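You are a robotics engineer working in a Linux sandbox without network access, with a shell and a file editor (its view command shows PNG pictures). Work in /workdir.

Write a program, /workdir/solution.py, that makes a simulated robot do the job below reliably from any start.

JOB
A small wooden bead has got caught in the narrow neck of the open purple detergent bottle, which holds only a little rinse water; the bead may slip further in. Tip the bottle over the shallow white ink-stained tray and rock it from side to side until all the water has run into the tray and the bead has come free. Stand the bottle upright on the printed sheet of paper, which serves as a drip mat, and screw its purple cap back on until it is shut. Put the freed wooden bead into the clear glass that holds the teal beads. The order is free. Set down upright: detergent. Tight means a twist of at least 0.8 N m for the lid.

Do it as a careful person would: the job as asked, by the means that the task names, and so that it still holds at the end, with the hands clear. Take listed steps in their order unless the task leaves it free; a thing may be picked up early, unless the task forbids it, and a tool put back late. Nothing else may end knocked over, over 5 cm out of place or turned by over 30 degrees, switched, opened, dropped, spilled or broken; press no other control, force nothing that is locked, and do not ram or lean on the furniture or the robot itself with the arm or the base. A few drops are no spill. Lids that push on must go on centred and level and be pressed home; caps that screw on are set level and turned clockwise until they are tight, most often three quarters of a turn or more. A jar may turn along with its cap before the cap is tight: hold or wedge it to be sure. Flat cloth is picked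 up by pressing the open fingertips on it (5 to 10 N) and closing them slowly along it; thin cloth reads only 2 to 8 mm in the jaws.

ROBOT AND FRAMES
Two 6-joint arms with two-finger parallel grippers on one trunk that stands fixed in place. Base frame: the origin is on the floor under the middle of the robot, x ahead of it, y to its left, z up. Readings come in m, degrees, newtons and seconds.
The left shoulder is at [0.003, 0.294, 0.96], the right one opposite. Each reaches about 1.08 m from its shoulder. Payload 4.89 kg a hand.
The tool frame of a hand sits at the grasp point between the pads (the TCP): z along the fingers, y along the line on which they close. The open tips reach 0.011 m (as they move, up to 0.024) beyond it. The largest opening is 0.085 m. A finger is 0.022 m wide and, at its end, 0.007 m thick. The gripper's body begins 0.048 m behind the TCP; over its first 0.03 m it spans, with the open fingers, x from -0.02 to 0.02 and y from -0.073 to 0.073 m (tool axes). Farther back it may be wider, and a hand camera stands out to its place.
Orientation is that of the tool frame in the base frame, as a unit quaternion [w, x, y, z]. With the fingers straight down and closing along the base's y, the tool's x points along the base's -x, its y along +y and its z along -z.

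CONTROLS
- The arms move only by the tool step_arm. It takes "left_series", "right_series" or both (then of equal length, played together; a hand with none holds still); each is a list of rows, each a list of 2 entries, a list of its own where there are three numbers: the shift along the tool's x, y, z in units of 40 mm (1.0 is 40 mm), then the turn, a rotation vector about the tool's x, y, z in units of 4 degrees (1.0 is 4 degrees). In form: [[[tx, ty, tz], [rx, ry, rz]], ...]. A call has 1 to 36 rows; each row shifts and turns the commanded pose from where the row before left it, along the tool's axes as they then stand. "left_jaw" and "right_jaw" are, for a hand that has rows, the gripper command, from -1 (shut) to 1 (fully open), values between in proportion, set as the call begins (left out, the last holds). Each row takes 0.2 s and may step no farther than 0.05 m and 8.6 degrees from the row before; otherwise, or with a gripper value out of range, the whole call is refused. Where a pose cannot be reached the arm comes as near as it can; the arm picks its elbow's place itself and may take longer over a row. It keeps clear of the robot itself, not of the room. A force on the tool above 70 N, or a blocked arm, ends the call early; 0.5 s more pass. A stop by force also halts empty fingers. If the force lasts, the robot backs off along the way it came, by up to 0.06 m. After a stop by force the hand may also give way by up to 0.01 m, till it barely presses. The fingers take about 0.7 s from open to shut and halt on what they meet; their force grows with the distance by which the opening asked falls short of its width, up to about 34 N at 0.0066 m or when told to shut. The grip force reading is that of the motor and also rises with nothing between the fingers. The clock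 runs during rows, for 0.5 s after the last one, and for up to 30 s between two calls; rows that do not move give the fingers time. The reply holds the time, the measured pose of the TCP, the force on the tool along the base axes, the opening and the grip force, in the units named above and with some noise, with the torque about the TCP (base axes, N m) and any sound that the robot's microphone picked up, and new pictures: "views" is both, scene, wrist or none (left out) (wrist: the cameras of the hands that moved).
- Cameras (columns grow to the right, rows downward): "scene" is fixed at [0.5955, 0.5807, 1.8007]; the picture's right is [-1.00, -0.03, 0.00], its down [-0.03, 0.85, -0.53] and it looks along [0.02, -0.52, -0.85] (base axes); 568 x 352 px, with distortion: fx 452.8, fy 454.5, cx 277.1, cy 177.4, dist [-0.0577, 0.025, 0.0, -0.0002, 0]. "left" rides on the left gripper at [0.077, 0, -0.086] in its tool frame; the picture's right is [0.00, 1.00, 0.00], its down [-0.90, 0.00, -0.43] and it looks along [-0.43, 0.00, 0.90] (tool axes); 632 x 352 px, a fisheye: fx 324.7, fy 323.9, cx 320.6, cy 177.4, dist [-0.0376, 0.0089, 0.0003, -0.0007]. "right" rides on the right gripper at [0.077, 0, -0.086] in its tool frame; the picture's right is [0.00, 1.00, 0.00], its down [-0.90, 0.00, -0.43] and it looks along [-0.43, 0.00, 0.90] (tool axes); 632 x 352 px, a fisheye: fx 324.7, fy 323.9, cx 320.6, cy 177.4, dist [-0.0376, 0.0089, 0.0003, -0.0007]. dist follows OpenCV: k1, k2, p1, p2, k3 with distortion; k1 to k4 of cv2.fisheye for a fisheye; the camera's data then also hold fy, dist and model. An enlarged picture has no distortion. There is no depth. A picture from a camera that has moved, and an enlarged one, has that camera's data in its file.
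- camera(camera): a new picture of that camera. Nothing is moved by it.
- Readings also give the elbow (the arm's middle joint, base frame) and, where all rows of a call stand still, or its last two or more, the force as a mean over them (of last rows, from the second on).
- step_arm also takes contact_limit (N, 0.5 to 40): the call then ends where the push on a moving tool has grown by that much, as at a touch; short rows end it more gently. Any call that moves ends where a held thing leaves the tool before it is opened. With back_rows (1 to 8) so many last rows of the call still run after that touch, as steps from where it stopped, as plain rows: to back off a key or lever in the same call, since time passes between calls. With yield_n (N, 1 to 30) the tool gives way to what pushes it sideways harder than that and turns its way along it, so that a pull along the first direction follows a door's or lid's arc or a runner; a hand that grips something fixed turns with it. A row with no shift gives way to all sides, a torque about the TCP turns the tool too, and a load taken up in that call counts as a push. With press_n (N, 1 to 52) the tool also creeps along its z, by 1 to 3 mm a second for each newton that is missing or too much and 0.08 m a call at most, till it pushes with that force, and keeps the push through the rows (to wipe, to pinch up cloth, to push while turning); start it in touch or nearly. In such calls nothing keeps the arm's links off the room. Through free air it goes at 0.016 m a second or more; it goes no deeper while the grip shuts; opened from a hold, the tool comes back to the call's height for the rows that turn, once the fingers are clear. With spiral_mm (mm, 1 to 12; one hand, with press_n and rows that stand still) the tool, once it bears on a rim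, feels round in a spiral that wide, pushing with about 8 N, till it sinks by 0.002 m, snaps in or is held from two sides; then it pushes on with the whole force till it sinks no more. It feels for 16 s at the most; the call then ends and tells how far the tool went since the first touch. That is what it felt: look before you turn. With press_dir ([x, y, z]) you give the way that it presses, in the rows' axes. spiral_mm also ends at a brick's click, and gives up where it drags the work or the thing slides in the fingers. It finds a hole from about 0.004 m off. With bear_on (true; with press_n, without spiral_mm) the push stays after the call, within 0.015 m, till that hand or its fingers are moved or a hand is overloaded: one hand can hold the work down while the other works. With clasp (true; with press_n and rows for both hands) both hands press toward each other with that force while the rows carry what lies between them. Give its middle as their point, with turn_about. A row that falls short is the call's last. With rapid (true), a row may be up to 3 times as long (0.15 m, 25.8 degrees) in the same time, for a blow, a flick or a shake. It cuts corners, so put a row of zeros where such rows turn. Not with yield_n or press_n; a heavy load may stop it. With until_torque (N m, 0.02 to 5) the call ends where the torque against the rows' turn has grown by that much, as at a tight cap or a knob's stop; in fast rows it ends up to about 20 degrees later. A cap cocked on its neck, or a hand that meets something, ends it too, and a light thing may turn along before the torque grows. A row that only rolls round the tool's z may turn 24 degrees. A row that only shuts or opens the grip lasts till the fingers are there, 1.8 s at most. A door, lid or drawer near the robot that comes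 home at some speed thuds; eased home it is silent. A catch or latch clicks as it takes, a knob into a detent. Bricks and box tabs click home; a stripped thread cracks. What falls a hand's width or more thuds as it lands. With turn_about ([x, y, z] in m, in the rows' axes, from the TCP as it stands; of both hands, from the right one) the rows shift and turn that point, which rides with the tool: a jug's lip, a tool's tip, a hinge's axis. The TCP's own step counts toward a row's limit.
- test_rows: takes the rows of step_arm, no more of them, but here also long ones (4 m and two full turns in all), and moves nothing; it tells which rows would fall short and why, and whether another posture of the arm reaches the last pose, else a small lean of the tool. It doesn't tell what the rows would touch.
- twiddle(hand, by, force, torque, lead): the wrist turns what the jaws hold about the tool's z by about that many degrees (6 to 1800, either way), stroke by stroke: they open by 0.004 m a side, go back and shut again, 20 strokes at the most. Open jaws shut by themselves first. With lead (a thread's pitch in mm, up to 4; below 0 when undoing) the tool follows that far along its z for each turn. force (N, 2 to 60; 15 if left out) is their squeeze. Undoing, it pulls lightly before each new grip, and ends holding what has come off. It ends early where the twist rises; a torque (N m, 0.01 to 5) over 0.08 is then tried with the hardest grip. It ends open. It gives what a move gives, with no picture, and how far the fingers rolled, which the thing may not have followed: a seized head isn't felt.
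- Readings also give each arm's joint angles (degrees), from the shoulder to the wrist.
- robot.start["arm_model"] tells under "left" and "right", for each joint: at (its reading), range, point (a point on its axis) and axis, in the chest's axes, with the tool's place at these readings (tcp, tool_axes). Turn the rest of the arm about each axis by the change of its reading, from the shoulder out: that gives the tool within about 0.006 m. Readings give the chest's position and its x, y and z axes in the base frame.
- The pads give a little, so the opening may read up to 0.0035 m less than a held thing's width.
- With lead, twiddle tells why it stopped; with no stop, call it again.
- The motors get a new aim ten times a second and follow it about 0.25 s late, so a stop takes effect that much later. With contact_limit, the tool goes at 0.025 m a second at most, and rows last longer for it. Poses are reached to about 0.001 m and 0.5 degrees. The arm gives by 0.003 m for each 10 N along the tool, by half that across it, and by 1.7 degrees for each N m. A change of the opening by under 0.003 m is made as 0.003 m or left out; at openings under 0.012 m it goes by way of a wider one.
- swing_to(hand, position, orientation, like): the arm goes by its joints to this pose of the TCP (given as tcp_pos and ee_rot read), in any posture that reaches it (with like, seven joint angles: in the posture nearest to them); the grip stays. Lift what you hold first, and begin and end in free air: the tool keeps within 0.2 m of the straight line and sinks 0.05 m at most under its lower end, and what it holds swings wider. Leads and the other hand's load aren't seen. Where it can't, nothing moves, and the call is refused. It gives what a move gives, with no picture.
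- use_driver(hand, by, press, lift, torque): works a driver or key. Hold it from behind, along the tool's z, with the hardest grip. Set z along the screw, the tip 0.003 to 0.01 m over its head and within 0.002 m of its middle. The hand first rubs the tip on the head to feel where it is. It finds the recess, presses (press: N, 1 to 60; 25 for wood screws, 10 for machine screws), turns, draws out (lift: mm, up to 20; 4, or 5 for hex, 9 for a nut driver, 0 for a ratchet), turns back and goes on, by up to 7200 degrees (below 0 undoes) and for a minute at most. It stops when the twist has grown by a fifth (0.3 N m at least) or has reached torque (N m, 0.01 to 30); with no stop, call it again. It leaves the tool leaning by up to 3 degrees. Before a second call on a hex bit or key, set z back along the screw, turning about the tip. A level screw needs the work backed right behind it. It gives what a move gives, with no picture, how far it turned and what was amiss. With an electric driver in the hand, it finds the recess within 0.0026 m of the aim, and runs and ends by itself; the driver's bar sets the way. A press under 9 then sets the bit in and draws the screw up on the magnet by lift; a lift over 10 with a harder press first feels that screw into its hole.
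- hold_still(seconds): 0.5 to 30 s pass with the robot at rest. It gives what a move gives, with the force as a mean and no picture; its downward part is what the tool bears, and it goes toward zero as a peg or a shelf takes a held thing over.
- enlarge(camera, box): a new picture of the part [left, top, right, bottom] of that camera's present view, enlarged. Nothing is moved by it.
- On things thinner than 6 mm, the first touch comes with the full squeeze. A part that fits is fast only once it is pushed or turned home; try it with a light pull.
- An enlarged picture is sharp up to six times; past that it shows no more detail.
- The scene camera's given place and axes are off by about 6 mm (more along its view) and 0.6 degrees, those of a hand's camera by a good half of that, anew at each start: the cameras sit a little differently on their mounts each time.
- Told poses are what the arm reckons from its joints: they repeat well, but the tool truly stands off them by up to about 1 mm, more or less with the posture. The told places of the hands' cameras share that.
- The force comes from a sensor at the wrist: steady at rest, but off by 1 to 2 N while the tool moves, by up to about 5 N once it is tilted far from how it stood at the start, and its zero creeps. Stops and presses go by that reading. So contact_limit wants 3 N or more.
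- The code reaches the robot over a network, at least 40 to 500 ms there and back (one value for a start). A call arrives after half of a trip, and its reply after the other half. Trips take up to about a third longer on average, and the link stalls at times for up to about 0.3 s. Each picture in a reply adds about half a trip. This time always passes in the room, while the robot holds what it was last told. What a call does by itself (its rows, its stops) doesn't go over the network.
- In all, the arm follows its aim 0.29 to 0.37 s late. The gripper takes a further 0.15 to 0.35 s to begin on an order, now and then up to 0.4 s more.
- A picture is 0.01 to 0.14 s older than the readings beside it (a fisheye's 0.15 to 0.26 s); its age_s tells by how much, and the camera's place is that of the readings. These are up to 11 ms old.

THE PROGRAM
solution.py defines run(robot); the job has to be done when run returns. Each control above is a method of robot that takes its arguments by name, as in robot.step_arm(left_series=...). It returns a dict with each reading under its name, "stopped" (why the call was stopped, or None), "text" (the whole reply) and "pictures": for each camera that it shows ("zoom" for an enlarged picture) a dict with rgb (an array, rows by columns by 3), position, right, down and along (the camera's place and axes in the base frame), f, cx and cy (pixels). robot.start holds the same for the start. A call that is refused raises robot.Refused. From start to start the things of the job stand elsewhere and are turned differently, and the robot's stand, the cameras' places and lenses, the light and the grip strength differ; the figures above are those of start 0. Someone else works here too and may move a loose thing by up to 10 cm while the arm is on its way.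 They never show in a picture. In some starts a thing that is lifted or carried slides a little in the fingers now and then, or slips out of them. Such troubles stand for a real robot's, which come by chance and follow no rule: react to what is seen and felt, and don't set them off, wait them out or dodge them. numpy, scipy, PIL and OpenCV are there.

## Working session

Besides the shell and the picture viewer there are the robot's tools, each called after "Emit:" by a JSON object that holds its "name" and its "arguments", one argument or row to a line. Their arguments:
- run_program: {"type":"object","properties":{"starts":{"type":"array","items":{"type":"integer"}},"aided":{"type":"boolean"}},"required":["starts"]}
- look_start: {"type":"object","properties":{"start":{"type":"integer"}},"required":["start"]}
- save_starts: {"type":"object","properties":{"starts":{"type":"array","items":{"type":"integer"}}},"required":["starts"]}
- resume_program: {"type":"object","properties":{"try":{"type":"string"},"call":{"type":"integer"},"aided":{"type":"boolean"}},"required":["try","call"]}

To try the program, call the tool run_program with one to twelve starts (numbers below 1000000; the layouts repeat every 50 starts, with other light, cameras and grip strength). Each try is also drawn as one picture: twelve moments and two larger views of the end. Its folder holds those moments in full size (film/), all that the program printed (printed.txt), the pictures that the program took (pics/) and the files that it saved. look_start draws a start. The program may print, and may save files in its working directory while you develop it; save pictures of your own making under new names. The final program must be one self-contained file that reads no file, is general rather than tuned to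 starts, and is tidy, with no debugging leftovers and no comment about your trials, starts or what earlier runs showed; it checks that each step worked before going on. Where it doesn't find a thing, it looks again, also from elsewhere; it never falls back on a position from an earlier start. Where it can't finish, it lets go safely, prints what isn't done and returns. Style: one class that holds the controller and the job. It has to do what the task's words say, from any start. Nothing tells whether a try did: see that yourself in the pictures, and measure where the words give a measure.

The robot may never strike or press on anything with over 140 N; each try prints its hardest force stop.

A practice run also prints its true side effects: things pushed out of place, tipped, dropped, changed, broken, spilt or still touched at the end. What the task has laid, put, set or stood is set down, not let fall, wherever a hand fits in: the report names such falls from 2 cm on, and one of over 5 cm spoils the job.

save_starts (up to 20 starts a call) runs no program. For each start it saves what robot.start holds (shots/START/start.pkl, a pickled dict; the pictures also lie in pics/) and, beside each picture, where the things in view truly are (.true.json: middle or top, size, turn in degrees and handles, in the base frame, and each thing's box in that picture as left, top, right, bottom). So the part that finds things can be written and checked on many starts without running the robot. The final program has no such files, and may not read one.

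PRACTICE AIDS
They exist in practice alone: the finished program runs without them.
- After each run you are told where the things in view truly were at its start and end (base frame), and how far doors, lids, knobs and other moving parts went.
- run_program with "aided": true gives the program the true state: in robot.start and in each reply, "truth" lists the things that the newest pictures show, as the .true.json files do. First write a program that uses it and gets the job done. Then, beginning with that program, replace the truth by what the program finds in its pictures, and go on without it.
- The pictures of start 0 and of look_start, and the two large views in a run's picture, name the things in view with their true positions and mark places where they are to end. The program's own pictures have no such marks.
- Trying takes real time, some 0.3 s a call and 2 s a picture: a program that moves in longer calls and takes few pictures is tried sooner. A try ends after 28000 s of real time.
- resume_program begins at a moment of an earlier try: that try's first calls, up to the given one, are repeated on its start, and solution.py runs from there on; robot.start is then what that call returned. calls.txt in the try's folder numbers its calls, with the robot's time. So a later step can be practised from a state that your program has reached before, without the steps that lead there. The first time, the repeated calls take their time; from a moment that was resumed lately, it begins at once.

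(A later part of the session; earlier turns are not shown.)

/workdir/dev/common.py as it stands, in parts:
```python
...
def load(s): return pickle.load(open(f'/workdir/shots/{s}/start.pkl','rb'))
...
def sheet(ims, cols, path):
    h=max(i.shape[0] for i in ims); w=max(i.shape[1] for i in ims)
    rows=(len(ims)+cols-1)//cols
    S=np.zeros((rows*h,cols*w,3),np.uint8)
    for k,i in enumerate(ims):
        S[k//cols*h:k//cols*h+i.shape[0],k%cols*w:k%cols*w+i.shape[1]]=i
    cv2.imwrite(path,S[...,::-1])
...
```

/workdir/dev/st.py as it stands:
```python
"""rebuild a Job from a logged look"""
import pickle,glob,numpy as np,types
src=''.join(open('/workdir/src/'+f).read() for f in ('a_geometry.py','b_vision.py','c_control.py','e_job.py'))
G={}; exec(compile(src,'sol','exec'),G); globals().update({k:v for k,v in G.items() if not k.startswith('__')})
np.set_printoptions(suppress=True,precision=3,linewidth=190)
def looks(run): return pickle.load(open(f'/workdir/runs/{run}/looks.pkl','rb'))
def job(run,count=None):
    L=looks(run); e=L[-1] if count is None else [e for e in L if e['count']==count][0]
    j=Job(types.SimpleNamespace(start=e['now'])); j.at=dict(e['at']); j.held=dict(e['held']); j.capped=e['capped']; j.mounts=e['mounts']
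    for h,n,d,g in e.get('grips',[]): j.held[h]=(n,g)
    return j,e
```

```bash
cd /workdir; sed -n 1,330p src/e_job.py
```

```text
    # ------------------------------------------------------------ taking hold and letting go

    def reach_for(self, hand, name, grip, opening=OPEN):
        """Goes to stand off a grip on a thing and looks again; tells whether the thing is still there."""
        planned = self.at[name] @ grip
        self.set_jaws(hand, opening)
        self.go_to_any(hand, (planned @ shifted(z=-STANDOFF))[None])
        if not self.locate(name, self.look(*sorted({hand, 'left'}))):
            return False
        shift, turn = steps_of(np.array([planned, self.at[name] @ grip]))
        return np.linalg.norm(shift) < 0.015 and np.linalg.norm(turn) < 10

    def close_on(self, hand, name, grip, width):
        """Moves in from the standoff and grips; tells whether the fingers hold something of that width."""
        pose, opening = self.pose_of(name), min(self.opening(hand), OPEN)
        goal = pose @ grip
        back = goal @ shifted(z=place(np.linalg.inv(goal) @ self.tool(hand))[2])
        if not self.follow(hand, [back, goal @ shifted(z=-0.03)], 0.4) and not self.follow(
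                hand, [goal], 0.15, contact_limit=8):
            self.set_jaws(hand, 0)
            if abs(self.opening(hand) - width) < 0.006:
                self.held[hand] = name, np.linalg.inv(pose) @ self.tool(hand)
                self.at.pop(name, None)
                return True
            self.set_jaws(hand, opening)
        self.move(hand, [back], 0.4)
        return False

    def let_go(self, hand, opening=OPEN, standoff=STANDOFF):
        """Opens the fingers and draws them back."""
        name, pose = self.held[hand][0], self.held_pose(hand)
        self.held[hand] = None
        if name != 'cap' or not self.capped:
            lies = self.holds(hand) and name in LYING and not upright(pose)
            self.at[name] = pose if lies else standing(*middle_of(name, pose)[:2], yaw_of(pose))
            if name in LYING and not self.holds(hand):
                self.fallen.add(name)
        self.set_jaws(hand, opening)
        self.move(hand, [self.tool(hand) @ shifted(z=-standoff)], 0.4)

    def hover(self, hand):
        """Holds the thing in a hand upright just above the desk."""
        pose = self.held_pose(hand)
        self.move(hand, [standing(*place(pose)[:2], yaw_of(pose), CARRY_LIFT) @ self.held[hand][1]], 0.15)

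    def set_down(self, hand, opening=OPEN):
        """Sets the held thing on the desk below the hand."""
        if self.held[hand][0] == 'bottle' and (hand == 'right' or 'bottle' in self.fallen):
            self.check_grip(hand, self.look(hand))
        if upright(self.held_pose(hand)):
            self.hover(hand)
        if not self.touch_down(hand, CARRY_LIFT + 0.015):
            raise RuntimeError(f'the {self.held[hand][0]} did not meet the desk')
        self.let_go(hand, opening)

    def plan_transfer(self, hand, name, spots, costs, width, opening, grips, grip_costs):
        """The cheapest grip and spot with which a hand can move a thing; None if there are none."""
        def room_at(poses, **world):
            fingers = self.room(hand, poses, (name,), opening, (), **world)
            return np.where(fingers > 0.002, self.approach_room(hand, poses, name, opening, **world), -1)

        room = room_at(self.at[name] @ grips)
        start = shifted(z=CARRY_LIFT if upright(self.at[name]) else FALLEN_LIFT) @ self.at[name]
        lifted = shifted(z=CARRY_LIFT)
        grips, cost = grips[room > 0], costs[:, None] + (grip_costs + 150 * np.maximum(0.025 - room, 0))[room > 0]
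        for share in np.linspace(0, 1, 5):
            joints = joints_for(hand, between(start, lifted @ spots, share)[:, None] @ grips)
            cost[~(allowed(joints, 6) & (joints[..., 2] > 18 + 12 * share))] = np.inf
        spot, grip = np.unravel_index(np.argsort(cost, axis=None)[:min(np.isfinite(cost).sum(), 4000)], cost.shape)
        able = room_at(spots[spot] @ grips[grip], things={name: FAR}) > 0.012
        for spot, grip in list(zip(spots[spot[able]], grips[grip[able]]))[:60]:
            if (room_at((spot @ grip)[None], things={name: spot}) > 0.005
                    and self.carry_route(hand, (name, grip), start, lifted @ spot, opening=width) is not None):
                return grip, spot
        return None

    def transfer(self, name, spots, costs, *holds):
        """Picks a thing up and sets it down on one of the spots, by whichever hand and way of holding it can."""
        if self.held['left']:
            raise RuntimeError(f'no hand is free for the {name}')
        for (width, opening, grips, grip_costs), hand in itertools.product(holds, ('left', 'right')):
            self.park(OTHER[hand])
            plan = self.plan_transfer(hand, name, spots, costs, width, opening, grips, grip_costs)
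            if plan:
                break
        else:
            raise RuntimeError(f'no way to move the {name}')
        grip, spot = plan
        if self.reach_for(hand, name, grip, opening) and self.close_on(hand, name, grip, width):
            lift = CARRY_LIFT if upright(self.held_pose(hand)) else FALLEN_LIFT
            self.move(hand, [shifted(z=lift) @ self.tool(hand)], 0.15)
            if name == 'bottle' and name in self.fallen:
                self.check_grip(hand, self.look(hand))
            path = self.carry_route(hand, self.held[hand], self.held_pose(hand), shifted(z=CARRY_LIFT) @ spot)
            self.move(hand, [shifted(z=CARRY_LIFT - lift) @ self.tool(hand)] if path is None else path, 0.5)
            self.set_down(hand, opening)
        if hand == 'right':
            self.park(hand)

    # ------------------------------------------------------------ handling the bottle

    def turn_bottle(self):
        """Stands the bottle with its handle toward the right hand; a fallen one is best held aslant by the handle."""
        bottle = self.at['bottle']
        spots, room = self.bottle_spots()
        costs = (6 * np.linalg.norm(place(spots) - place(bottle), axis=1) + turn_between(bottle, spots) / 150
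                 + np.abs(joints_for('right', spots @ HANDLE_GRIP)[:, 4] + 90) / 100 + 40 * np.maximum(0.05 - room, 0))
        heading, pitch, roll = grid(np.arange(0, 360, 15), (0, 18, 35, 55, 70), (0, 180))
        grips = shifted(z=RIM_Z + 0.008) @ pointing(heading, pitch) @ turned('z', roll) @ shifted(z=-0.003)
        neck = 2 * CAP_R if self.capped else NECK_WIDTH, OPEN, grips, np.abs(pitch - 55) / 30
        heading, pitch, roll = grid((125, 138, 180, 222, 235), (5, 25), (0, 180))
        grips = shifted(HANDLE_LINE[1, 0], 0, HANDLE_Z) @ pointing(heading, pitch) @ turned('z', roll) @ shifted(z=-0.003)
        handle = HANDLE_WIDTH, 0.046, grips, pitch / 30
        self.transfer('bottle', spots, costs, *((neck, handle) if upright(bottle) else (handle, neck)))

    def grip_handle(self):
        """The right hand takes the bottle by its handle where it was last seen; tells whether that worked."""
        if (self.approach_room('right', (self.at['bottle'] @ HANDLE_GRIP)[None], 'bottle') < 0.012
                or not self.reach_for('right', 'bottle', HANDLE_GRIP)
                or not self.close_on('right', 'bottle', HANDLE_GRIP, HANDLE_WIDTH)):
            return False
        pictures = self.look('left', 'right')
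        self.check_grip('right', pictures, stands=True)
        self.look_round(pictures[:1])
        return True

    def take_handle(self):
        """Finds the bottle, turns its handle into reach if need be, and takes it while the left camera looks on."""
        for _ in range(8):
            way = joints_for('right', self.at['bottle'] @ HANDLE_GRIP @ shifted(z=np.array([0, -STANDOFF])))
            self.look_round(self.search('bottle', 0.36, 70, other=np.vstack([way[allowed(way)], self.joints('right')])))
            if (not upright(self.at['bottle'])
                    or self.approach_room('right', (self.at['bottle'] @ HANDLE_GRIP)[None], 'bottle', other=()) < 0.015):
                self.turn_bottle()
            elif self.grip_handle():
                return
        raise RuntimeError('could not take the bottle by its handle')

    def lift_bottle(self):
        self.hover('right')
        self.check_grip('right', self.look('right'))
        self.hover('right')

    def carry_to_any(self, spots):
        """The right hand carries the bottle to the first spot that it has a way to; tells whether there was one."""
        for spot in spots:
            path = self.carry_route('right', self.held['right'], self.held_pose('right'),
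                                    shifted(z=CARRY_LIFT) @ spot, other=())
            if path is not None:
                if self.room('right', path[::4], spare=0).min() < min(0.02, self.room('right', path[::4], spare=0, other=()).min()):
                    self.view('desk', place(spot), 0.5, 55, joints_for('right', path[::6]))
                self.move('right', path, 0.5)
                return True
        return False

    def stand_bottle(self, *needs):
        """The right hand stands the bottle on a free spot of the desk that meets as many of the needs as it can."""
        spots, room = self.bottle_spots()
        cost = (2 * np.linalg.norm(place(spots) - place(self.held_pose('right')), axis=1) + 40 * np.maximum(0.05 - room, 0)
                + np.abs(joints_for('right', spots @ HANDLE_GRIP)[:, 4] + 90) / 100)
        if self.can_cap in needs:
            cost += np.maximum(45 - np.nan_to_num(joints_for('left', spots @ ABOVE_NECK)[:, 2]), 0) / 20
        for count in range(len(needs), -1, -1):
            if self.carry_to_any(spot for spot in spots[np.argsort(cost)] if all(need(spot) for need in reversed(needs[:count]))):
                self.set_down('right')
                self.park('right')
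                return
        raise RuntimeError('no free place to stand the bottle')

    # ------------------------------------------------------------ emptying the bottle

    def tipped(self, course, roll, swing, height):
        """Tool poses with the bottle rolled over by roll and swung about its spout, which is at height over the tray.

        course is the tray's middle, the hand's heading, the side that it rolls to, and how far it points down.
        """
        middle, heading, side, pitch = course
        roll, swing = np.broadcast_arrays(roll, swing)
        lean = np.interp(roll, (0, 70, 115, 155), (0, pitch, pitch, 10))
        bottle = turned('z', heading + 180 + swing) @ turned('y', -lean) @ turned('x', side * roll) @ shifted(z=-SPOUT_Z)
        spout = middle - np.interp(roll, (105, 140), (0.02, 0))[:, None] * bottle[:, :2, 2]
        return shifted(*spout.T, DESK_Z + height) @ bottle @ self.held['right'][1]

    def spout_heights(self, course):
        """For each of the rolls, the least height of the spout that keeps the hand and the bottle off the things."""
        skin = apply(np.linalg.inv(self.held['right'][1]), SKINS['bottle'])
        balls = np.concatenate([LINK_BALLS[3], finger_balls(HANDLE_WIDTH), np.pad(skin, ((0, 0), (0, 1)))])
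        heights = np.zeros(len(ROLLS))
        for swing in (0, -ROCK_SWING, ROCK_SWING):
            centres = apply(self.tipped(course, ROLLS, swing * (ROLLS > BEAD_ROLL - 6), 0), balls[:, :3])
            for name in ('desk', 'furniture', 'tray', 'glass', 'cap'):
                margin = 0.016 if name in ('desk', 'tray') else 0.02
                lift = lift_over(BLOCKS[name], apply(np.linalg.inv(self.at[name]), centres), balls[:, 3] + margin)
                heights = np.maximum(heights, lift.max(1))
        for index in range(len(ROLLS) - 2, -1, -1):
            heights[index] = max(heights[index], heights[index + 1] - 0.012)
        for index in range(1, len(ROLLS)):
            heights[index] = max(heights[index], heights[index - 1] - 0.03)
        return heights + np.interp(ROLLS, (50, 90), (0.02, 0))

    def pour_poses(self, course, roll, swing=0.0):
        return self.tipped(course, roll, swing, np.interp(roll, ROLLS, self.spout_heights(course)))

    def plan_pour(self):
        """The course that pours from lowest over the tray, and the path to its start."""
        options, middle, grip = [], place(self.at['tray'])[:2], self.held['right'][1]
        for heading, side, pitch in zip(*grid(np.arange(-30, 120, 10), (-1, 1), (3, 12, 25, 40))):
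            course = middle, heading, side, pitch
            if not allowed(joints_for('right', self.tipped(course, ROLLS[15:], 0, 0.08))).all():
                continue
            rocked = self.pour_poses(course, *grid((BEAD_ROLL, POUR_ROLL - 10), (-ROCK_SWING, ROCK_SWING)))
            room = min(self.room_along('right', self.pour_poses(course, ROLLS), 8, other=()).min(),
                       self.room('right', rocked, other=()).min())
            if room > 0.012:
                lengthwise = abs(np.sin(np.radians(heading - yaw_of(self.at['tray']))))
                height = np.interp((103, 103, 135, 150), ROLLS, self.spout_heights(course)).mean()
                options.append((height - 0.008 * lengthwise, len(options), course))
        for _, _, course in sorted(options)[:12]:
            start = self.pour_poses(course, [0.0])[0] @ np.linalg.inv(grip)
            path = self.carry_route('right', self.held['right'], self.held_pose('right'), start, other=())
            if path is not None:
                return course, path
        raise RuntimeError('no room to tip the bottle over the tray')

    def tip(self, course, roll, pace):
        """Rolls the bottle on from where it is."""
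        rolls = np.linspace(0, POUR_ROLL, 168)
        alike = (self.tipped(course, rolls, 0, 0)[:, :3, :3] * self.tool('right')[:3, :3]).sum((1, 2))
        self.move('right', self.pour_poses(course, np.linspace(rolls[alike.argmax()], roll, 24)), pace)

    def check_aim(self, course):
        """Makes sure that the tray is still in its place, and that the bottle has not slid too far to go on."""
        pictures, held = self.look('left', 'right'), self.held['right']
        if self.has_moved('tray', pictures[:1]):
            raise RuntimeError('the tray has been moved')
        seen = self.check_grip('right', pictures[1:])
        slide = apply(HANDLE_GRIP @ np.linalg.inv(self.held['right'][1]), SKINS['bottle']) - SKINS['bottle']
        if (not seen or np.linalg.norm(slide, axis=1).mean() > 0.03
                or self.room_along('right', self.pour_poses(course, ROLLS), 0).min() < 0):
            self.held['right'] = held       # so that the hand goes back the way it came
            raise RuntimeError('the bottle has slid in the fingers')

    def pour(self):
        """Tips the held bottle over the tray and rocks it, first for the bead and then for the water."""
        course, path = self.plan_pour()
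        poses = np.concatenate([path[::8], self.pour_poses(course, np.linspace(0, POUR_ROLL, 6))])
        self.view('tray', place(self.at['tray']), 0.42, 60, joints_for('right', poses),
                  joints_for('right', self.pour_poses(course, (70, BEAD_ROLL))))
        self.check_aim(course)
        self.move('right', path, 0.5)
        wave, swell = np.sin(np.linspace(0, 4 * np.pi, 49)), np.sin(np.linspace(0, 2 * np.pi, 49)) ** 2
        try:
            for roll, pace in ((70, 0.6), (90, 0.4), (BEAD_ROLL, 0.2), (126, 0.2), (145, 0.2), (POUR_ROLL, 0.2)):
                self.check_aim(course)
                self.tip(course, roll, pace)
                if roll == BEAD_ROLL:
                    self.move('right', self.pour_poses(course, BEAD_ROLL, ROCK_SWING * wave), 0.5)
            self.move('right', self.pour_poses(course, POUR_ROLL - 25 * swell, ROCK_SWING * wave), 0.7)
            self.emptied = True
        finally:
            if self.holds('right'):
                self.tip(course, 0, 0.55)
                self.check_grip('right', self.look('right'))

    def empty_bottle(self):
        if not self.emptied:
            self.search('tray', 0.35, 75)
            self.take_handle()
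            self.lift_bottle()
            self.pour()
            self.stand_bottle(self.can_fetch_cap, self.can_cap)
        try:
            self.at.setdefault('bead', self.at['tray'])
            self.search('bead', 0.25, 85)
        except RuntimeError:
            self.emptied = False        # the bead may still be in the bottle
            raise

    # ------------------------------------------------------------ capping

    def can_fetch_cap(self, spot):
        """Whether, with the bottle at spot, the left hand can get at the cap and the right one at the handle."""
        world = {'things': {'bottle': spot}, 'other': ()}
        return (self.approach_room('right', (spot @ HANDLE_GRIP)[None], 'bottle', **world) > 0.018
                and (self.approach_room('left', self.at['cap'] @ CAP_GRIPS, 'cap', **world) > 0.02).sum() >= 4)

    def can_cap(self, spot):
        """Whether the left hand can work from above on a bottle that the right hand holds at spot."""
        world = {'things': {'bottle': spot}, 'other': joints_for('right', spot @ HANDLE_GRIP)[None]}
        return (allowed(world['other']) and joints_for('left', spot @ ABOVE_NECK)[2] > 22 and np.sort(
            self.room('left', spot @ shifted(z=RIM_Z) @ CAP_GRIPS, ('bottle', 'cap'), OPEN, (), **world))[2] > 0.012)

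    def make_sure(self, *needs):
        """Stands the bottle elsewhere unless its place meets the first of the needs."""
        if not needs[0](self.at['bottle']):
            self.take_handle()
            self.lift_bottle()
            self.stand_bottle(*needs)

    def take_cap(self):
        for _ in range(6):
            self.search('cap', 0.3, 80)
            room = self.approach_room('left', self.at['cap'] @ CAP_GRIPS, 'cap')
            roll = np.abs(joints_for('left', self.at['cap'] @ CAP_GRIPS)[:, 5] - self.joints('left')[5])
            grip = CAP_GRIPS[np.argmax(np.where(room > 0, np.minimum(room, 0.04) - roll / 1e4, -1))]
            if room.max() > 0.008 and self.reach_for('left', 'cap', grip) and self.close_on('left', 'cap', grip, 2 * CAP_R):
                self.move('left', [shifted(z=STANDOFF) @ self.tool('left')], 0.4)
                return
        raise RuntimeError('could not pick up the cap')

    def wound_back(self, height, grip):
        """The left tool's pose with the cap level at height on the bottle's axis, and its last joint wound back."""
        cap = standing(*place(self.pose_of('bottle') @ shifted(z=RIM_Z))[:2], 0, height)
        return cap @ turned('z', WOUND_BACK - joints_for('left', cap @ grip)[5]) @ grip

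    def cap_height(self):
        return place(self.held_pose('left'))[2] - DESK_Z

    def lift_cap_off(self):
        self.move('left', [shifted(z=SPOUT_Z + 0.025 - self.cap_height()) @ self.tool('left')], 0.3, contact_limit=15)
        self.capped = False

    def bring_cap(self):
        """The left hand brings the cap over the neck, and the right one takes the handle."""
        if self.can_cap(self.at['bottle']):
            self.go_to_any('left', self.wound_back(SPOUT_Z + 0.025, self.held['left'][1])[None])
            if self.grip_handle():
                return
        self.make_sure(self.can_cap)
        self.take_handle()
```

```bash
cd /workdir; sed -n 331,620p src/e_job.py; cat src/z_dev.py
```

```text
        self.go_to_any('left', self.wound_back(SPOUT_Z + 0.025, self.held['left'][1])[None])

    def seat_cap(self):
        """Sets the cap on the neck, down to the thread."""
        for _ in range(4):
            pictures = self.look('left', 'right')
            self.check_grip('left', pictures[:1])
            self.check_grip('right', pictures, stands=True)
            self.move('left', [self.wound_back(SPOUT_Z + above, self.held['left'][1]) for above in (0.025, 0.008)], 0.2)
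            self.touch_down('left', 0.05)
            if self.cap_height() > RIM_Z + 0.008:
                self.play('left', [STILL] * 10, press_n=8, spiral_mm=7)
            if abs(self.cap_height() - RIM_Z) < 0.008 and self.holds('left'):
                self.capped = True
                return
            self.lift_cap_off()
        raise RuntimeError('the cap did not go on the neck')

    def regrip_cap(self):
        """Takes hold of the cap on the neck."""
        grip = np.linalg.inv(self.pose_of('cap')) @ self.wound_back(CAP_SHUT_Z, CAP_GRIPS[0])
        self.set_jaws('left', OPEN)
        self.go_to_any('left', (self.pose_of('cap') @ grip @ shifted(z=-0.06))[None])
        if not self.close_on('left', 'cap', grip, 2 * CAP_R):
            self.capped = False
            raise RuntimeError('the cap is not on the neck')

    def turn_cap(self):
        """Turns the cap clockwise as far as the wrist goes; tells whether it has become tight."""
        self.play('left', [STILL] * 2)
        idle, axis = self.now['left_moment'][2], place(np.linalg.inv(self.held['left'][1])).tolist()
        self.play('left', [[[0, 0, 0], [0, 0, 2.5]]] * int((self.joints('left')[5] + WOUND_BACK) / 10),
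                  press_n=8, until_torque=0.3, turn_about=axis)
        while self.now['left_moment'][2] - idle < TIGHT and self.joints('left')[5] > -WOUND_BACK and self.holds('left'):
            self.play('left', [[[0, 0, 0], [0, 0, 0.75]], STILL], turn_about=axis)
        return self.now['left_moment'][2] - idle >= TIGHT

    def cap_bottle(self):
        fresh = not self.capped
        if fresh:
            self.search('cap', 0.3, 80)
            self.make_sure(self.can_fetch_cap, self.can_cap)
            self.take_cap()
            self.bring_cap()
            self.seat_cap()
        else:
            self.make_sure(self.can_cap)
            self.take_handle()
        for stroke in range(3):
            if not self.held['left']:
                self.regrip_cap()
            tight, turn = self.turn_cap(), WOUND_BACK - self.joints('left')[5]
            if tight and fresh and stroke == 0 and turn < 150:
                self.move('left', self.held_pose('left') @ turned('z', np.linspace(0, turn, 24)) @ self.held['left'][1])
                self.lift_cap_off()
                raise RuntimeError('the cap was cocked on the neck')
            self.let_go('left', standoff=0.06)
            if tight:
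                return
        raise RuntimeError('the cap did not get tight')

    # ------------------------------------------------------------ the paper

    def overhang(self, poses):
        """How far the foot of the bottle reaches over the paper's edge; negative where it lies within."""
        return (np.abs(apply(np.linalg.inv(self.at['paper']) @ poses, SKINS['bottle'])[..., :2]) - PAPER_HALF).max((-1, -2))

    def carry_to_paper(self):
        x, y, yaw = grid(np.arange(-0.04, 0.05, 0.02), np.arange(-0.04, 0.05, 0.02), np.arange(140, 280, 10))
        spots = standing(*place(self.at['paper'] @ shifted(x, y)).T[:2], yaw)
        free = np.minimum(self.approach_room('right', spots @ HANDLE_GRIP, 'bottle', other=()),
                          self.room_around('right', apply(spots, SKINS['bottle']), 0, ('bottle', 'desk'), other=()).min(1))
        cost = (30 * np.hypot(x, y) + 30 * self.overhang(spots)
                + np.maximum(35 - joints_for('right', spots @ HANDLE_GRIP)[:, 2], 0) / 20)
        if not self.carry_to_any(spots[free > 0.02][np.argsort(cost[free > 0.02])][:12]):
            raise RuntimeError('no way to the paper')

    def stand_on_paper(self):
        if not self.held['right']:
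            self.take_handle()
        self.look_round(self.search('paper', 0.55, 50))
        self.lift_bottle()
        self.carry_to_paper()
        if self.has_moved('paper', self.look('left')):
            self.carry_to_paper()
        self.set_down('right')
        pictures = self.look('left', 'right')
        self.has_moved('paper', pictures[:1])
        if not self.locate('bottle', pictures) or self.overhang(self.at['bottle']) > 0.01:
            raise RuntimeError('the bottle does not stand on the paper')
        self.park('right')

    # ------------------------------------------------------------ the bead

    def over_foot(self, poses):
        """How high the fingertips are above what the bead lies on."""
        return apply(poses, FINGERTIPS)[..., 2].min(-1) - place(self.at['bead'])[2] + BEAD_R

    def bead_grips(self):
        """Tool poses round the bead, and their costs: best from straight above, centred, and far from the tray's wall."""
        heading, pitch, aside = grid(np.arange(0, 360, 10), (90, 70, 110, 45), (0, -0.005, 0.005))
        poses = self.at['bead'] @ pointing(heading, pitch) @ shifted(aside, 0, -0.016)
        lift = np.maximum(0.002 - self.over_foot(poses), 0)
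        poses = shifted(z=lift) @ poses
        outside = beside(BLOCKS['tray'], apply(np.linalg.inv(self.at['tray']) @ poses, FINGERTIPS))[..., 0]
        wall = (-outside if self.inside('tray', self.at['bead']) else outside).min(1)
        cost = 400 * (np.maximum(0.014 - wall, 0) + lift) + 120 * np.abs(aside) + np.abs(pitch - 90) / 15
        clear = self.approach_room('left', poses, 'tray', BEAD_OPENING, 0.05) > 0.008
        return poses[clear], cost[clear]

    def roll_bead(self):
        """Rolls the bead away from the tray's wall, under the shut fingertips."""
        x, y, _ = place(self.at['tray']) - place(self.at['bead'])
        heading = np.degrees(np.arctan2(y, x)) + (0 if self.inside('tray', self.at['bead']) else 180)
        away = shifted(*place(self.at['bead'])) @ turned('z', heading)
        self.move('left', [shifted(z=0.025) @ self.tool('left')], 0.3)
        self.set_jaws('left', 0)
        self.go_to_any('left', away @ shifted(-0.007, 0, 0.047) @ pointing((0, 180), 90))
        if self.touch_down('left', 0.018, 3):
            self.move('left', [shifted(*0.028 * away[:2, 0], -0.001) @ self.tool('left')], 0.1)

    def pinch_bead(self):
        """Shuts the fingers on the bead, unless the tray's rim keeps them from it; tells whether they hold it."""
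        poses, cost = self.bead_grips()
        grip = np.linalg.inv(self.at['bead']) @ poses[self.go_to_any('left', poses @ shifted(z=-0.05), cost)]
        if not self.locate('bead', self.look('left'), 0.02):
            return False
        self.move('left', shifted(z=np.array([0.03, 0.016])) @ self.at['bead'] @ grip, 0.3)
        self.touch_down('left', 0.027, 3)
        if self.over_foot(self.tool('left')) > 0.007:
            self.roll_bead()
            return False
        self.move('left', [shifted(z=0.0035) @ self.tool('left')], 0.2)
        self.set_jaws('left', 0)
        return self.holds('left')

    def take_bead(self):
        """Picks the bead up; tells False if it lies in the glass already."""
        for _ in range(8):
            self.set_jaws('left', BEAD_OPENING)
            pictures = self.search('bead', 0.25, 85)
            self.locate('tray', pictures)
            self.has_moved('glass', pictures)
            if self.inside('glass', self.at['bead']):
                return False
            if self.pinch_bead():
                self.held['left'] = 'bead', np.linalg.inv(self.at['bead']) @ self.tool('left')
            self.move('left', [shifted(z=0.04) @ self.tool('left')], 0.3)
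            if self.held['left']:
                return True
        raise RuntimeError('could not pick up the bead')

    def move_bead(self):
        self.search('glass', 0.3, 80)
        if not self.take_bead():
            return
        for _ in range(3):
            planned = self.at['glass']
            poses = planned @ shifted(z=GLASS_H + 0.05) @ pointing(np.arange(0, 360, 15), 90)
            room = np.minimum(self.room('left', poses), self.room('left', poses @ shifted(z=0.07), ('glass',)))
            self.go_to_any('left', poses[room > 0.015])
            if not self.locate('glass', self.look('left')):
                self.search('glass', 0.3, 80)
            elif np.linalg.norm(place(self.at['glass']) - place(planned)) < 0.02:
                break
        else:
            raise RuntimeError('could not get over the glass')
        pose = self.tool('left')
        pose[:2, 3] = place(self.at['glass'])[:2]
        self.move('left', [pose, pose @ shifted(z=0.04)], 0.3)
        self.touch_down('left', 0.06, 3)
        self.move('left', [shifted(z=0.003) @ self.tool('left')], 0.2)
        if not self.holds('left') or place(self.held_pose('left'))[2] > DESK_Z + GLASS_H - 0.02:
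            raise RuntimeError('the bead did not get down into the glass')
        self.let_go('left', 0.025, 0.12)
        if self.locate('bead', self.look('left')) and not self.inside('glass', self.at['bead']):
            raise RuntimeError('the bead lies beside the glass')

    # ------------------------------------------------------------ things that have fallen

    def cap_in_reach(self):
        return self.approach_room('left', self.at['cap'] @ CAP_GRIPS, 'cap', other=()).max() > 0.012

    def turn_cap_over(self):
        """Stands the cap on its open end, or, where that is too far a turn, lays it with its top toward the robot."""
        ends = np.array([np.eye(4), *(LYING['cap'] @ turned('z', np.arange(0, 180, 30)))])
        spots = (self.cap_spots()[:16, None, None] @ turned('z', np.arange(0, 360, 30))[:, None] @ ends).reshape(-1, 4, 4)
        costs = turn_between(self.at['cap'], spots) / 150 + np.where(upright(spots), 0, 6 + 3 * spots[:, 0, 2])
        heading, pitch, roll = grid(np.arange(0, 360, 30), (-55, -35, 0, 35, 55), (0, 180))
        grips = shifted(z=CAP_H / 2) @ pointing(heading, pitch) @ turned('z', roll) @ shifted(z=-0.008)
        self.transfer('cap', spots, costs, (2 * CAP_R, OPEN, grips, 0))

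    def stand_up(self):
        """Finds what has fallen, and stands it upright again."""
        for name in sorted(self.fallen):
            for _ in range(8):
                self.look_round(self.search(name, 0.36, 75))
                if upright(self.at[name]) and (name == 'bottle' or self.cap_in_reach()):
                    self.fallen.remove(name)
                    break
                self.turn_cap_over() if name == 'cap' else self.turn_bottle()
            else:
                raise RuntimeError(f'could not stand the {name} up')

    # ------------------------------------------------------------ the whole job

    def survey(self):
        """Finds the desk, and on it the things that the arms have to mind."""
        x, y, yaw = grid(np.arange(-0.15, 0.25, 0.02), np.arange(-0.15, 0.2, 0.02), np.arange(-8, 9, 2))
        corners = standing(0.27, 0.295, -45) @ shifted(x, y) @ turned('z', yaw)
        for aside in (0, 15, -15):
            for hand in ('right', 'left'):
                pose = shifted(*place(SURVEY[hand])) @ turned('z', aside) @ shifted(*-place(SURVEY[hand])) @ SURVEY[hand]
                self.call('swing_to', hand=hand, position=place(pose).tolist(),
                          orientation=np.roll(Rotation.from_matrix(pose[:3, :3]).as_quat(), 1).tolist(),
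                          like=np.insert(joints_for(hand, pose), 2, 0).tolist())
            pictures = self.look('left', 'right')
            desk, score = match('desk', pictures[:1], corners, 0.02)
            if score > 0.6:
                self.at['desk'] = self.at['furniture'] = desk
                break
        else:
            raise RuntimeError('the desk is nowhere to be seen')
        for name, count in (('bottle', 2), ('cap', 2), ('tray', 1), ('glass', 1)):
            self.locate(name, pictures[:count], ANYWHERE)
        for name in ('bottle', 'cap', 'tray', 'glass'):
            if name not in self.at:
                self.search(name, 0.45, 70)

    def put_aside(self):
        """Lays the cap on a free place of the desk, or the bead into the tray."""
        name, grip = self.held['left']
        if name == 'bead':
            spots = self.at['tray'] @ shifted(z=TRAY_FLOOR + BEAD_R) @ turned('z', np.arange(0, 360, 30))
        else:
            spots = (self.cap_spots()[:, None] @ turned('z', np.arange(0, 360, 60))).reshape(-1, 4, 4)
        poses = shifted(z=0.04) @ spots @ grip
        room = self.room('left', poses, ('desk', 'tray') if name == 'bead' else ('desk',), OPEN)
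        self.go_to_any('left', poses[room > 0.03], -40 * np.minimum(room[room > 0.03], 0.08))
        self.touch_down('left', 0.06, 3)
        self.let_go('left', BEAD_OPENING if name == 'bead' else OPEN)

    def clear_hands(self):
        """Sets down what the hands hold, and takes them out of the way."""
        for hand in ('left', 'right'):
            if self.held[hand] and (not self.holds(hand) or self.held[hand][0] == 'cap' and self.capped):
                self.let_go(hand, standoff=0.06)
            elif self.held[hand] and not upright(self.held_pose(hand)) and self.held[hand][0] in self.fallen:
                self.set_down(hand)
            elif self.held[hand] and self.held[hand][0] != 'bottle':
                self.put_aside()
            elif self.held[hand] and place(self.held_pose(hand))[2] < DESK_Z + 0.004:
                self.let_go(hand)
            elif self.held[hand]:
                self.set_down(hand) if hand == 'left' else self.stand_bottle()
        for hand in ('left', 'right'):
            self.park(hand)

    def run(self):
        steps = [(self.survey, 'finding the things'), (self.empty_bottle, 'emptying the bottle into the tray'),
                 (self.cap_bottle, 'screwing the cap on'), (self.stand_on_paper, 'standing the bottle on the paper'),
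                 (self.move_bead, 'putting the bead into the glass'), (self.clear_hands, 'taking the hands away')]
        failures = 0
        while steps and failures < 5:
            try:
                if failures:
                    self.clear_hands()
                    self.stand_up()
                steps[0][0]()
                steps, failures = steps[1:], 0
            except RuntimeError as trouble:
                print(f'Trouble in {steps[0][1]}: {trouble}.')
                failures += 1
        if steps:
            with contextlib.suppress(RuntimeError):
                self.clear_hands()
            print('Not done:', '; '.join(text for _, text in steps) + '.')


def run(robot):
    Job(robot).run()


# ---- development only: logs estimates against the truth (aided runs) and keeps pictures
class Dev(Job):
    NAMES = {'laundry detergent': 'bottle', 'mixing tray': 'tray', 'paper sheet': 'paper', 'wooden bead': 'bead',
             'bead jar': 'glass', 'lid': 'cap'}
    count = 0

    def __init__(self, robot):
        super().__init__(robot)
        self.true, self.seen, self.log, self.lines, self.trace = {}, {}, [], [], []

    def say(self, *a):
        self.lines.append(' '.join(map(str, (f'[{self.count} {self.now["t"]:.0f}s]', *a))))

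    def call(self, control, **arguments):
        import inspect
        self.count += 1
        reply = super().call(control, **arguments)
        where = '/'.join(f.function for f in inspect.stack(0)[1:9][::-1] if f.function not in ('run', 'call', 'play', 'follow', 'move') and hasattr(Job, f.function))
        self.trace.append({'count': self.count, 'where': where, 'args': {k: v for k, v in arguments.items() if 'series' not in k}, 'now': {k: v for k, v in reply.items() if k != 'pictures'}})
        extra = [l[:130] for l in reply.get('text', '').split('\n') if l and not l.startswith(('left_', 'right_', 'chest', 't:', 'taken', 'left joints', 'right joints', 'stops so far', 'the left tool went', 'the right tool went')) and 'of its own' not in l and 'grew by the' not in l and 'as much as was asked' not in l]
        if extra:
            self.say('TEXT', where[-40:], extra)
        for thing in reply.get('truth') or []:
            name = self.NAMES.get(thing['name'])
            if name:
                self.true[name] = thing
            if name in (None, 'bead') and not (name and self.held['left'] and self.held['left'][0] == 'bead'):
                continue
            hand = ([k for k, h in self.held.items() if h and h[0] == name] + [None])[0]
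            p = place(np.linalg.inv(self.tool(hand)) @ shifted(*thing['centre'])) if hand else np.array(thing['centre'])
            old = self.seen.get(name)
            if not old or old[0] != hand or np.linalg.norm(p - old[1]) > 0.005:
                if old and old[0] == hand and not (name == 'cap' and self.capped) and abs(self.now['left_moment'][2]) < 0.3:
                    self.say('MOVED', name, hand, ((p - old[1]) * 1000).round(), 'tilt', thing.get('tilt'), where[-40:])
                self.seen[name] = (hand, p)
        return reply

    def look(self, *hands):
        pictures = super().look(*hands)
        self.log.append({'count': self.count, 'true': dict(self.true), 'at': dict(self.at), 'held': dict(self.held), 'capped': self.capped, 'mounts': dict(self.mounts),
                         'shots': {h: {k: p[k] for k in ('rgb', 'position', 'right', 'down', 'along', 'f', 'fy', 'cx', 'cy', 'dist', 'model')} for h, p in zip(hands, pictures)},
                         'now': {k: v for k, v in self.now.items() if k not in ('pictures', 'truth')}})
        return pictures

    def error(self, name, pose):
        if name not in self.true or pose is None:
            return None
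        middle = place(pose @ shifted(z={'bottle': 0.1415, 'cap': 0.02}.get(name, 0)))
        d = (middle - self.true[name]['centre']) * 1000
        if name in ('tray', 'glass', 'paper'):
            d[2] = 0
        return d

    def sighting(self, name, pictures, reach):
        pose, score = super().sighting(name, pictures, reach)
        d = self.error(name, pose)
        off = None if d is None else np.linalg.norm(d)
        turn = wrapped(yaw_of(pose) - self.true[name]['yaw']) if name == 'bottle' and d is not None else 0
        self.log[-1].setdefault('sightings', []).append((name, reach, score, d, turn, pose))
        if reach > 0.001 and score > SEARCHES[name][2] and off is not None and (off > {'paper': 15, 'bead': 5}.get(name, 9) or abs(turn) > 6):
            self.say('OFF', name, d.round(), round(turn), round(score, 2))
        return pose, score

    def locate(self, name, pictures, reach=NEARBY):
        found = super().locate(name, pictures, reach)
        if not found:
            self.say('MISS', name, round(self.log[-1]['sightings'][-1][2], 2))
        return found

    def has_moved(self, name, pictures):
        old = self.at[name]
        moved = super().has_moved(name, pictures)
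        if moved:
            self.say('has_moved', name, ((place(self.at[name]) - place(old)) * 1000).round())
        return moved

    def check_grip(self, hand, pictures, stands=False):
        seen = super().check_grip(hand, pictures, stands)
        name = self.held[hand][0]
        d = self.error(name, self.held_pose(hand))
        self.log[-1].setdefault('grips', []).append((hand, name, d, self.held[hand][1]))
        if not seen or (d is not None and np.linalg.norm(d) > 7):
            self.say('GRIP', hand, name, '' if seen else 'kept', None if d is None else d.round())
        return seen

    def turn_cap(self):
        done = super().turn_cap()
        self.say('tight', done, round(self.joints('left')[5]), self.now['left_moment'][2], round(self.cap_height(), 4), 'spirals', sum('spiral_mm' in t['args'] for t in self.trace))
        return done

    def pinch_bead(self):
        holds = super().pinch_bead()
        self.say('pinch', holds, (1000 * place(np.linalg.inv(self.at['tray']) @ self.at['bead'])).round()[:2], 'over', round(1000 * self.over_foot(self.tool('left')), 1), 'w', self.opening('left'), 'pitch', round(np.degrees(np.arcsin(-self.tool('left')[2, 2]))))
        return holds

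    def clear_hands(self):
        self.say('clear_hands')
        super().clear_hands()

    def run(self):
        import pickle
        try:
            super().run()
        except Exception as error:
            import traceback
            print('CRASH', repr(error)[:80])
            self.say(traceback.format_exc())
        finally:
            pickle.dump(self.log, open('looks.pkl', 'wb'))
            pickle.dump(self.trace, open('trace.pkl', 'wb'))
            open('dev.txt', 'w').write('\n'.join(self.lines) + '\n')


def run(robot):
    Dev(robot).run()
```

```bash
cd /workdir/dev; cat ep.py; cat expo.py; ls ../runs | tail -30; cat ed.py; cat common.py
```

```text
from st import *
import sys,cv2,json,os
bead,paper=pickle.load(open('/tmp/set.pkl','rb')); R=[]; ims=[]
def true_paper(run):
    for e in looks(run):
        if 'paper' in e['true']: return np.array(e['true']['paper']['centre'])
TP={}
for e in paper:
    if len(sys.argv)>1 and not any(a in e['run'] for a in sys.argv[1:]): continue
    if e['run'][:3] in('023','030'): continue
    c=TP.setdefault(e['run'],true_paper(e['run']))
    if c is None: continue
    for h in e['shots']:
        if e.get('survey') and h=='left' or not e.get('survey') and h=='right': continue
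        P=prepared(e['shots'][h]); j=Job(types.SimpleNamespace(start=e['now'])); j.at=dict(e['at']); j.at.pop('paper',None)
        pose,s=j.sighting('paper',[P],ANYWHERE); err=np.linalg.norm((place(pose)-c)[:2])*1000
        R.append((h,round(float(s),2),round(err),e['run'][4:],e['count']))
        if '115' in e['run'] and len(ims)<6:
            im=P['rgb'].copy(); r,cc=pixels_of(P,apply(pose,rim_of(PAPER_HALF,.005,0,80)[0]))
            for a,b in zip(r,cc): cv2.circle(im,(int(b),int(a)),1,(255,0,0),-1)
            ims.append(im)
for h in ('left','right'): print(h,sorted([r[1:] for r in R if r[0]==h and (r[2]>15 or r[1]<.55)]),'good',sum(r[0]==h and r[2]<=15 and r[1]>=.55 for r in R))
if len(ims)>=4: cv2.imwrite('/tmp/o.png',np.vstack([np.hstack(ims[:2]),np.hstack(ims[2:4])])[...,::-1])
import pickle,glob,numpy as np,os,sys
np.set_printoptions(suppress=True,linewidth=200)
R=[]
for d in sorted(glob.glob('/workdir/shots/*'),key=lambda d:int(os.path.basename(d))):
    s=pickle.load(open(d+'/start.pkl','rb')); row=[int(os.path.basename(d))]
    for c in ('left','right','scene'):
        im=s['pictures'][c]['rgb'].astype(float); m=im.mean(-1); hi=im[(m>=np.percentile(m,88))&(m<=np.percentile(m,96))]
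        row+=list(hi.mean(0).round())
    R.append(row)
R=np.array(R,int); np.save('/tmp/expo.npy',R)
for k,c in enumerate(('left','right','scene')):
    o=R[np.argsort(R[:,1+3*k:4+3*k].sum(1))][:,[0,1+3*k,2+3*k,3+3*k]]
    print(c,'darkest',o[:3].tolist(),'median',o[len(o)//2].tolist(),'brightest',o[-6:].tolist())
print(np.corrcoef([R[:,1:4].sum(1),R[:,4:7].sum(1),R[:,7:].sum(1)]).round(2))
print(R[R[:,0]==115])
035_start11
035_start12
035_start13
035_start16
035_start19
035_start21
035_start35
035_start37
035_start38
035_start39
035_start7
036_start1
037_start0
037_start2
037_start3
038_start2
038_start3
038_start4
039_start105
039_start106
039_start108
039_start109
039_start110
039_start114
039_start115
039_start117
039_start118
039_start120
039_start122
039_start123
def edit(p,pairs):
    p='/workdir/src/'+p; s=open(p).read()
    for a,b in pairs:
        if isinstance(a,tuple):
            assert s.count(a[0])==1,(s.count(a[0]),a[0])
            i=s.index(a[0]); j=s.index(a[1],i+1); s=s[:i]+b+s[j:]
        else:
            assert s.count(a)==1,(s.count(a),a); s=s.replace(a,b)
    open(p,'w').write(s)
import pickle, json, numpy as np, cv2
def load(s): return pickle.load(open(f'/workdir/shots/{s}/start.pkl','rb'))
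def truth(s):
    T={}
    for c in ['left','right','scene']:
        for t in json.load(open(f'/workdir/shots/{s}/pics/000_{c}.true.json'))['things']:
            T.setdefault(t['name'],t)
    return T
def sheet(ims, cols, path):
    h=max(i.shape[0] for i in ims); w=max(i.shape[1] for i in ims)
    rows=(len(ims)+cols-1)//cols
    S=np.zeros((rows*h,cols*w,3),np.uint8)
    for k,i in enumerate(ims):
        S[k//cols*h:k//cols*h+i.shape[0],k%cols*w:k%cols*w+i.shape[1]]=i
    cv2.imwrite(path,S[...,::-1])
def project(p,P):
    P=np.asarray(P,float); d=P-np.asarray(p['position'])
    x=d@np.asarray(p['right']); y=d@np.asarray(p['down']); z=d@np.asarray(p['along'])
    k=p.get('dist'); m=p.get('model'); fy=p.get('fy',p['f'])
    if m=='fisheye':
        r=np.hypot(x,y)+1e-12; t=np.arctan2(r,z); t2=t*t
        s=t*(1+t2*(k[0]+t2*(k[1]+t2*(k[2]+t2*k[3]))))/r
        u,v=x*s,y*s
    else:
        z=np.where(z>1e-3,z,1e-3)
        u,v=x/z,y/z
        if m=='radial':
            r2=np.minimum(u*u+v*v,2); s=1+r2*(k[0]+r2*(k[1]+r2*k[4]))
            u,v=u*s+2*k[2]*u*v+k[3]*(r2+2*u*u),v*s+k[2]*(r2+2*v*v)+2*k[3]*u*v
    return np.stack([p['cx']+p['f']*u,p['cy']+fy*v],-1)
def ortho(p,z,x0,x1,y0,y1,res):
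    xs=np.arange(x1,x0,-res); ys=np.arange(y1,y0,-res)
    X,Y=np.meshgrid(xs,ys,indexing='ij')
    uv=project(p,np.stack([X,Y,np.full_like(X,z)],-1)).astype(np.float32)
    im=cv2.remap(p['rgb'],uv[...,0],uv[...,1],cv2.INTER_LINEAR)
    h,w=p['rgb'].shape[:2]
    ok=(uv[...,0]>=0)&(uv[...,0]<w-1)&(uv[...,1]>=0)&(uv[...,1]<h-1)
    return im,ok
import glob,os
def pic(path):
    p=json.load(open(path[:-4]+'.json')); p['rgb']=cv2.imread(path)[...,::-1].copy(); return p
def runpics(run,pat='*'): return sorted(glob.glob(f'/workdir/runs/{run}*/pics/{pat}.png'))
def show(files,cols=3,out='/workdir/view/a.png',scale=1):
    ims=[]
    for f in files:
        im=cv2.imread(f)[...,::-1].copy()
        if scale!=1: im=cv2.resize(im,None,fx=scale,fy=scale,interpolation=cv2.INTER_AREA if scale<1 else cv2.INTER_CUBIC)
        cv2.putText(im,os.path.basename(f)[:-4],(5,18),0,0.6,(255,255,0),1); ims.append(im)
    sheet(ims,cols,out)
def deskview(p,z,u0=-0.05,u1=1.25,v0=0.35,v1=1.2,res=0.0025):
    U,V=np.meshgrid(np.arange(u0,u1,res),np.arange(v1,v0,-res)); r=np.sqrt(.5)
    P=np.stack([(U+V)*r,(V-U)*r,np.full_like(U,z)],-1); uv=project(p,P).astype(np.float32)
    im=cv2.remap(p['rgb'],uv[...,0],uv[...,1],cv2.INTER_LINEAR)
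    return im
def shift(s): return np.array([*(np.array(truth(s%50)['paper sheet']['centre'][:2])-[1.011,-0.212]),0])
def inroom(p,s):
    p=dict(p); p['position']=np.array(p['position'])-shift(s); return p
```

```bash
cd /workdir/dev; cat st.py mkset.py; ls /tmp/set.pkl; python3 - <<'E'
from st import *
import cv2
bead,paper=pickle.load(open('/tmp/set.pkl','rb'))
ims=[]
for e in paper:
    if '115' in e['run'] or e['run'].endswith('start6'):
        print(e['run'],e['count'],list(e['shots']),e.get('survey'))
        if not e.get('survey'): ims.append(e['shots']['left']['rgb'])
from common import sheet
sheet(ims[:6],2,'/tmp/o.png')
E
```

```text
"""rebuild a Job from a logged look"""
import pickle,glob,numpy as np,types
src=''.join(open('/workdir/src/'+f).read() for f in ('a_geometry.py','b_vision.py','c_control.py','e_job.py'))
G={}; exec(compile(src,'sol','exec'),G); globals().update({k:v for k,v in G.items() if not k.startswith('__')})
np.set_printoptions(suppress=True,precision=3,linewidth=190)
def looks(run): return pickle.load(open(f'/workdir/runs/{run}/looks.pkl','rb'))
def job(run,count=None):
    L=looks(run); e=L[-1] if count is None else [e for e in L if e['count']==count][0]
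    j=Job(types.SimpleNamespace(start=e['now'])); j.at=dict(e['at']); j.held=dict(e['held']); j.capped=e['capped']; j.mounts=e['mounts']
    for h,n,d,g in e.get('grips',[]): j.held[h]=(n,g)
    return j,e
"""collects left pictures for the bead and paper tests"""
from st import *
import os
bead,paper=[],[]
for run in sorted(os.path.basename(r) for p in ('023','030','035','038','039','04?') for r in glob.glob(f'/workdir/runs/{p}_*')):
    try: L=looks(run)
    except Exception: continue
    nb=npp=0
    for e in L:
        names=[s[0] for s in e.get('sightings',[]) if s[1]>.001]
        item=lambda: dict(run=run,count=e['count'],shots=e['shots'],at=e['at'],true=e['true'],now=e['now'],held=e['held'],capped=e['capped'])
        if 'bead' in names and 'bead' in e['true'] and e['true']['bead']['centre'][2]<.76 and nb<(14 if '115' in run or '118' in run else 2): bead.append(item()); nb+=1
        if 'paper' in names and npp<(12 if '115' in run else 1): paper.append(item()); npp+=1
        if e['count']<6 and 'right' in e['shots']: s=item(); s['at']=L[1]['at']; s['survey']=True; paper.append(s)
pickle.dump((bead,paper),open('/tmp/set.pkl','wb')); print(len(bead),len(paper))
/tmp/set.pkl
039_start115 4 ['left', 'right'] True
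039_start115 195 ['left'] None
039_start115 197 ['left'] None
039_start115 199 ['left'] None
039_start115 201 ['left'] None
039_start115 226 ['left'] None
039_start115 231 ['left'] None
039_start115 238 ['left', 'right'] None
```

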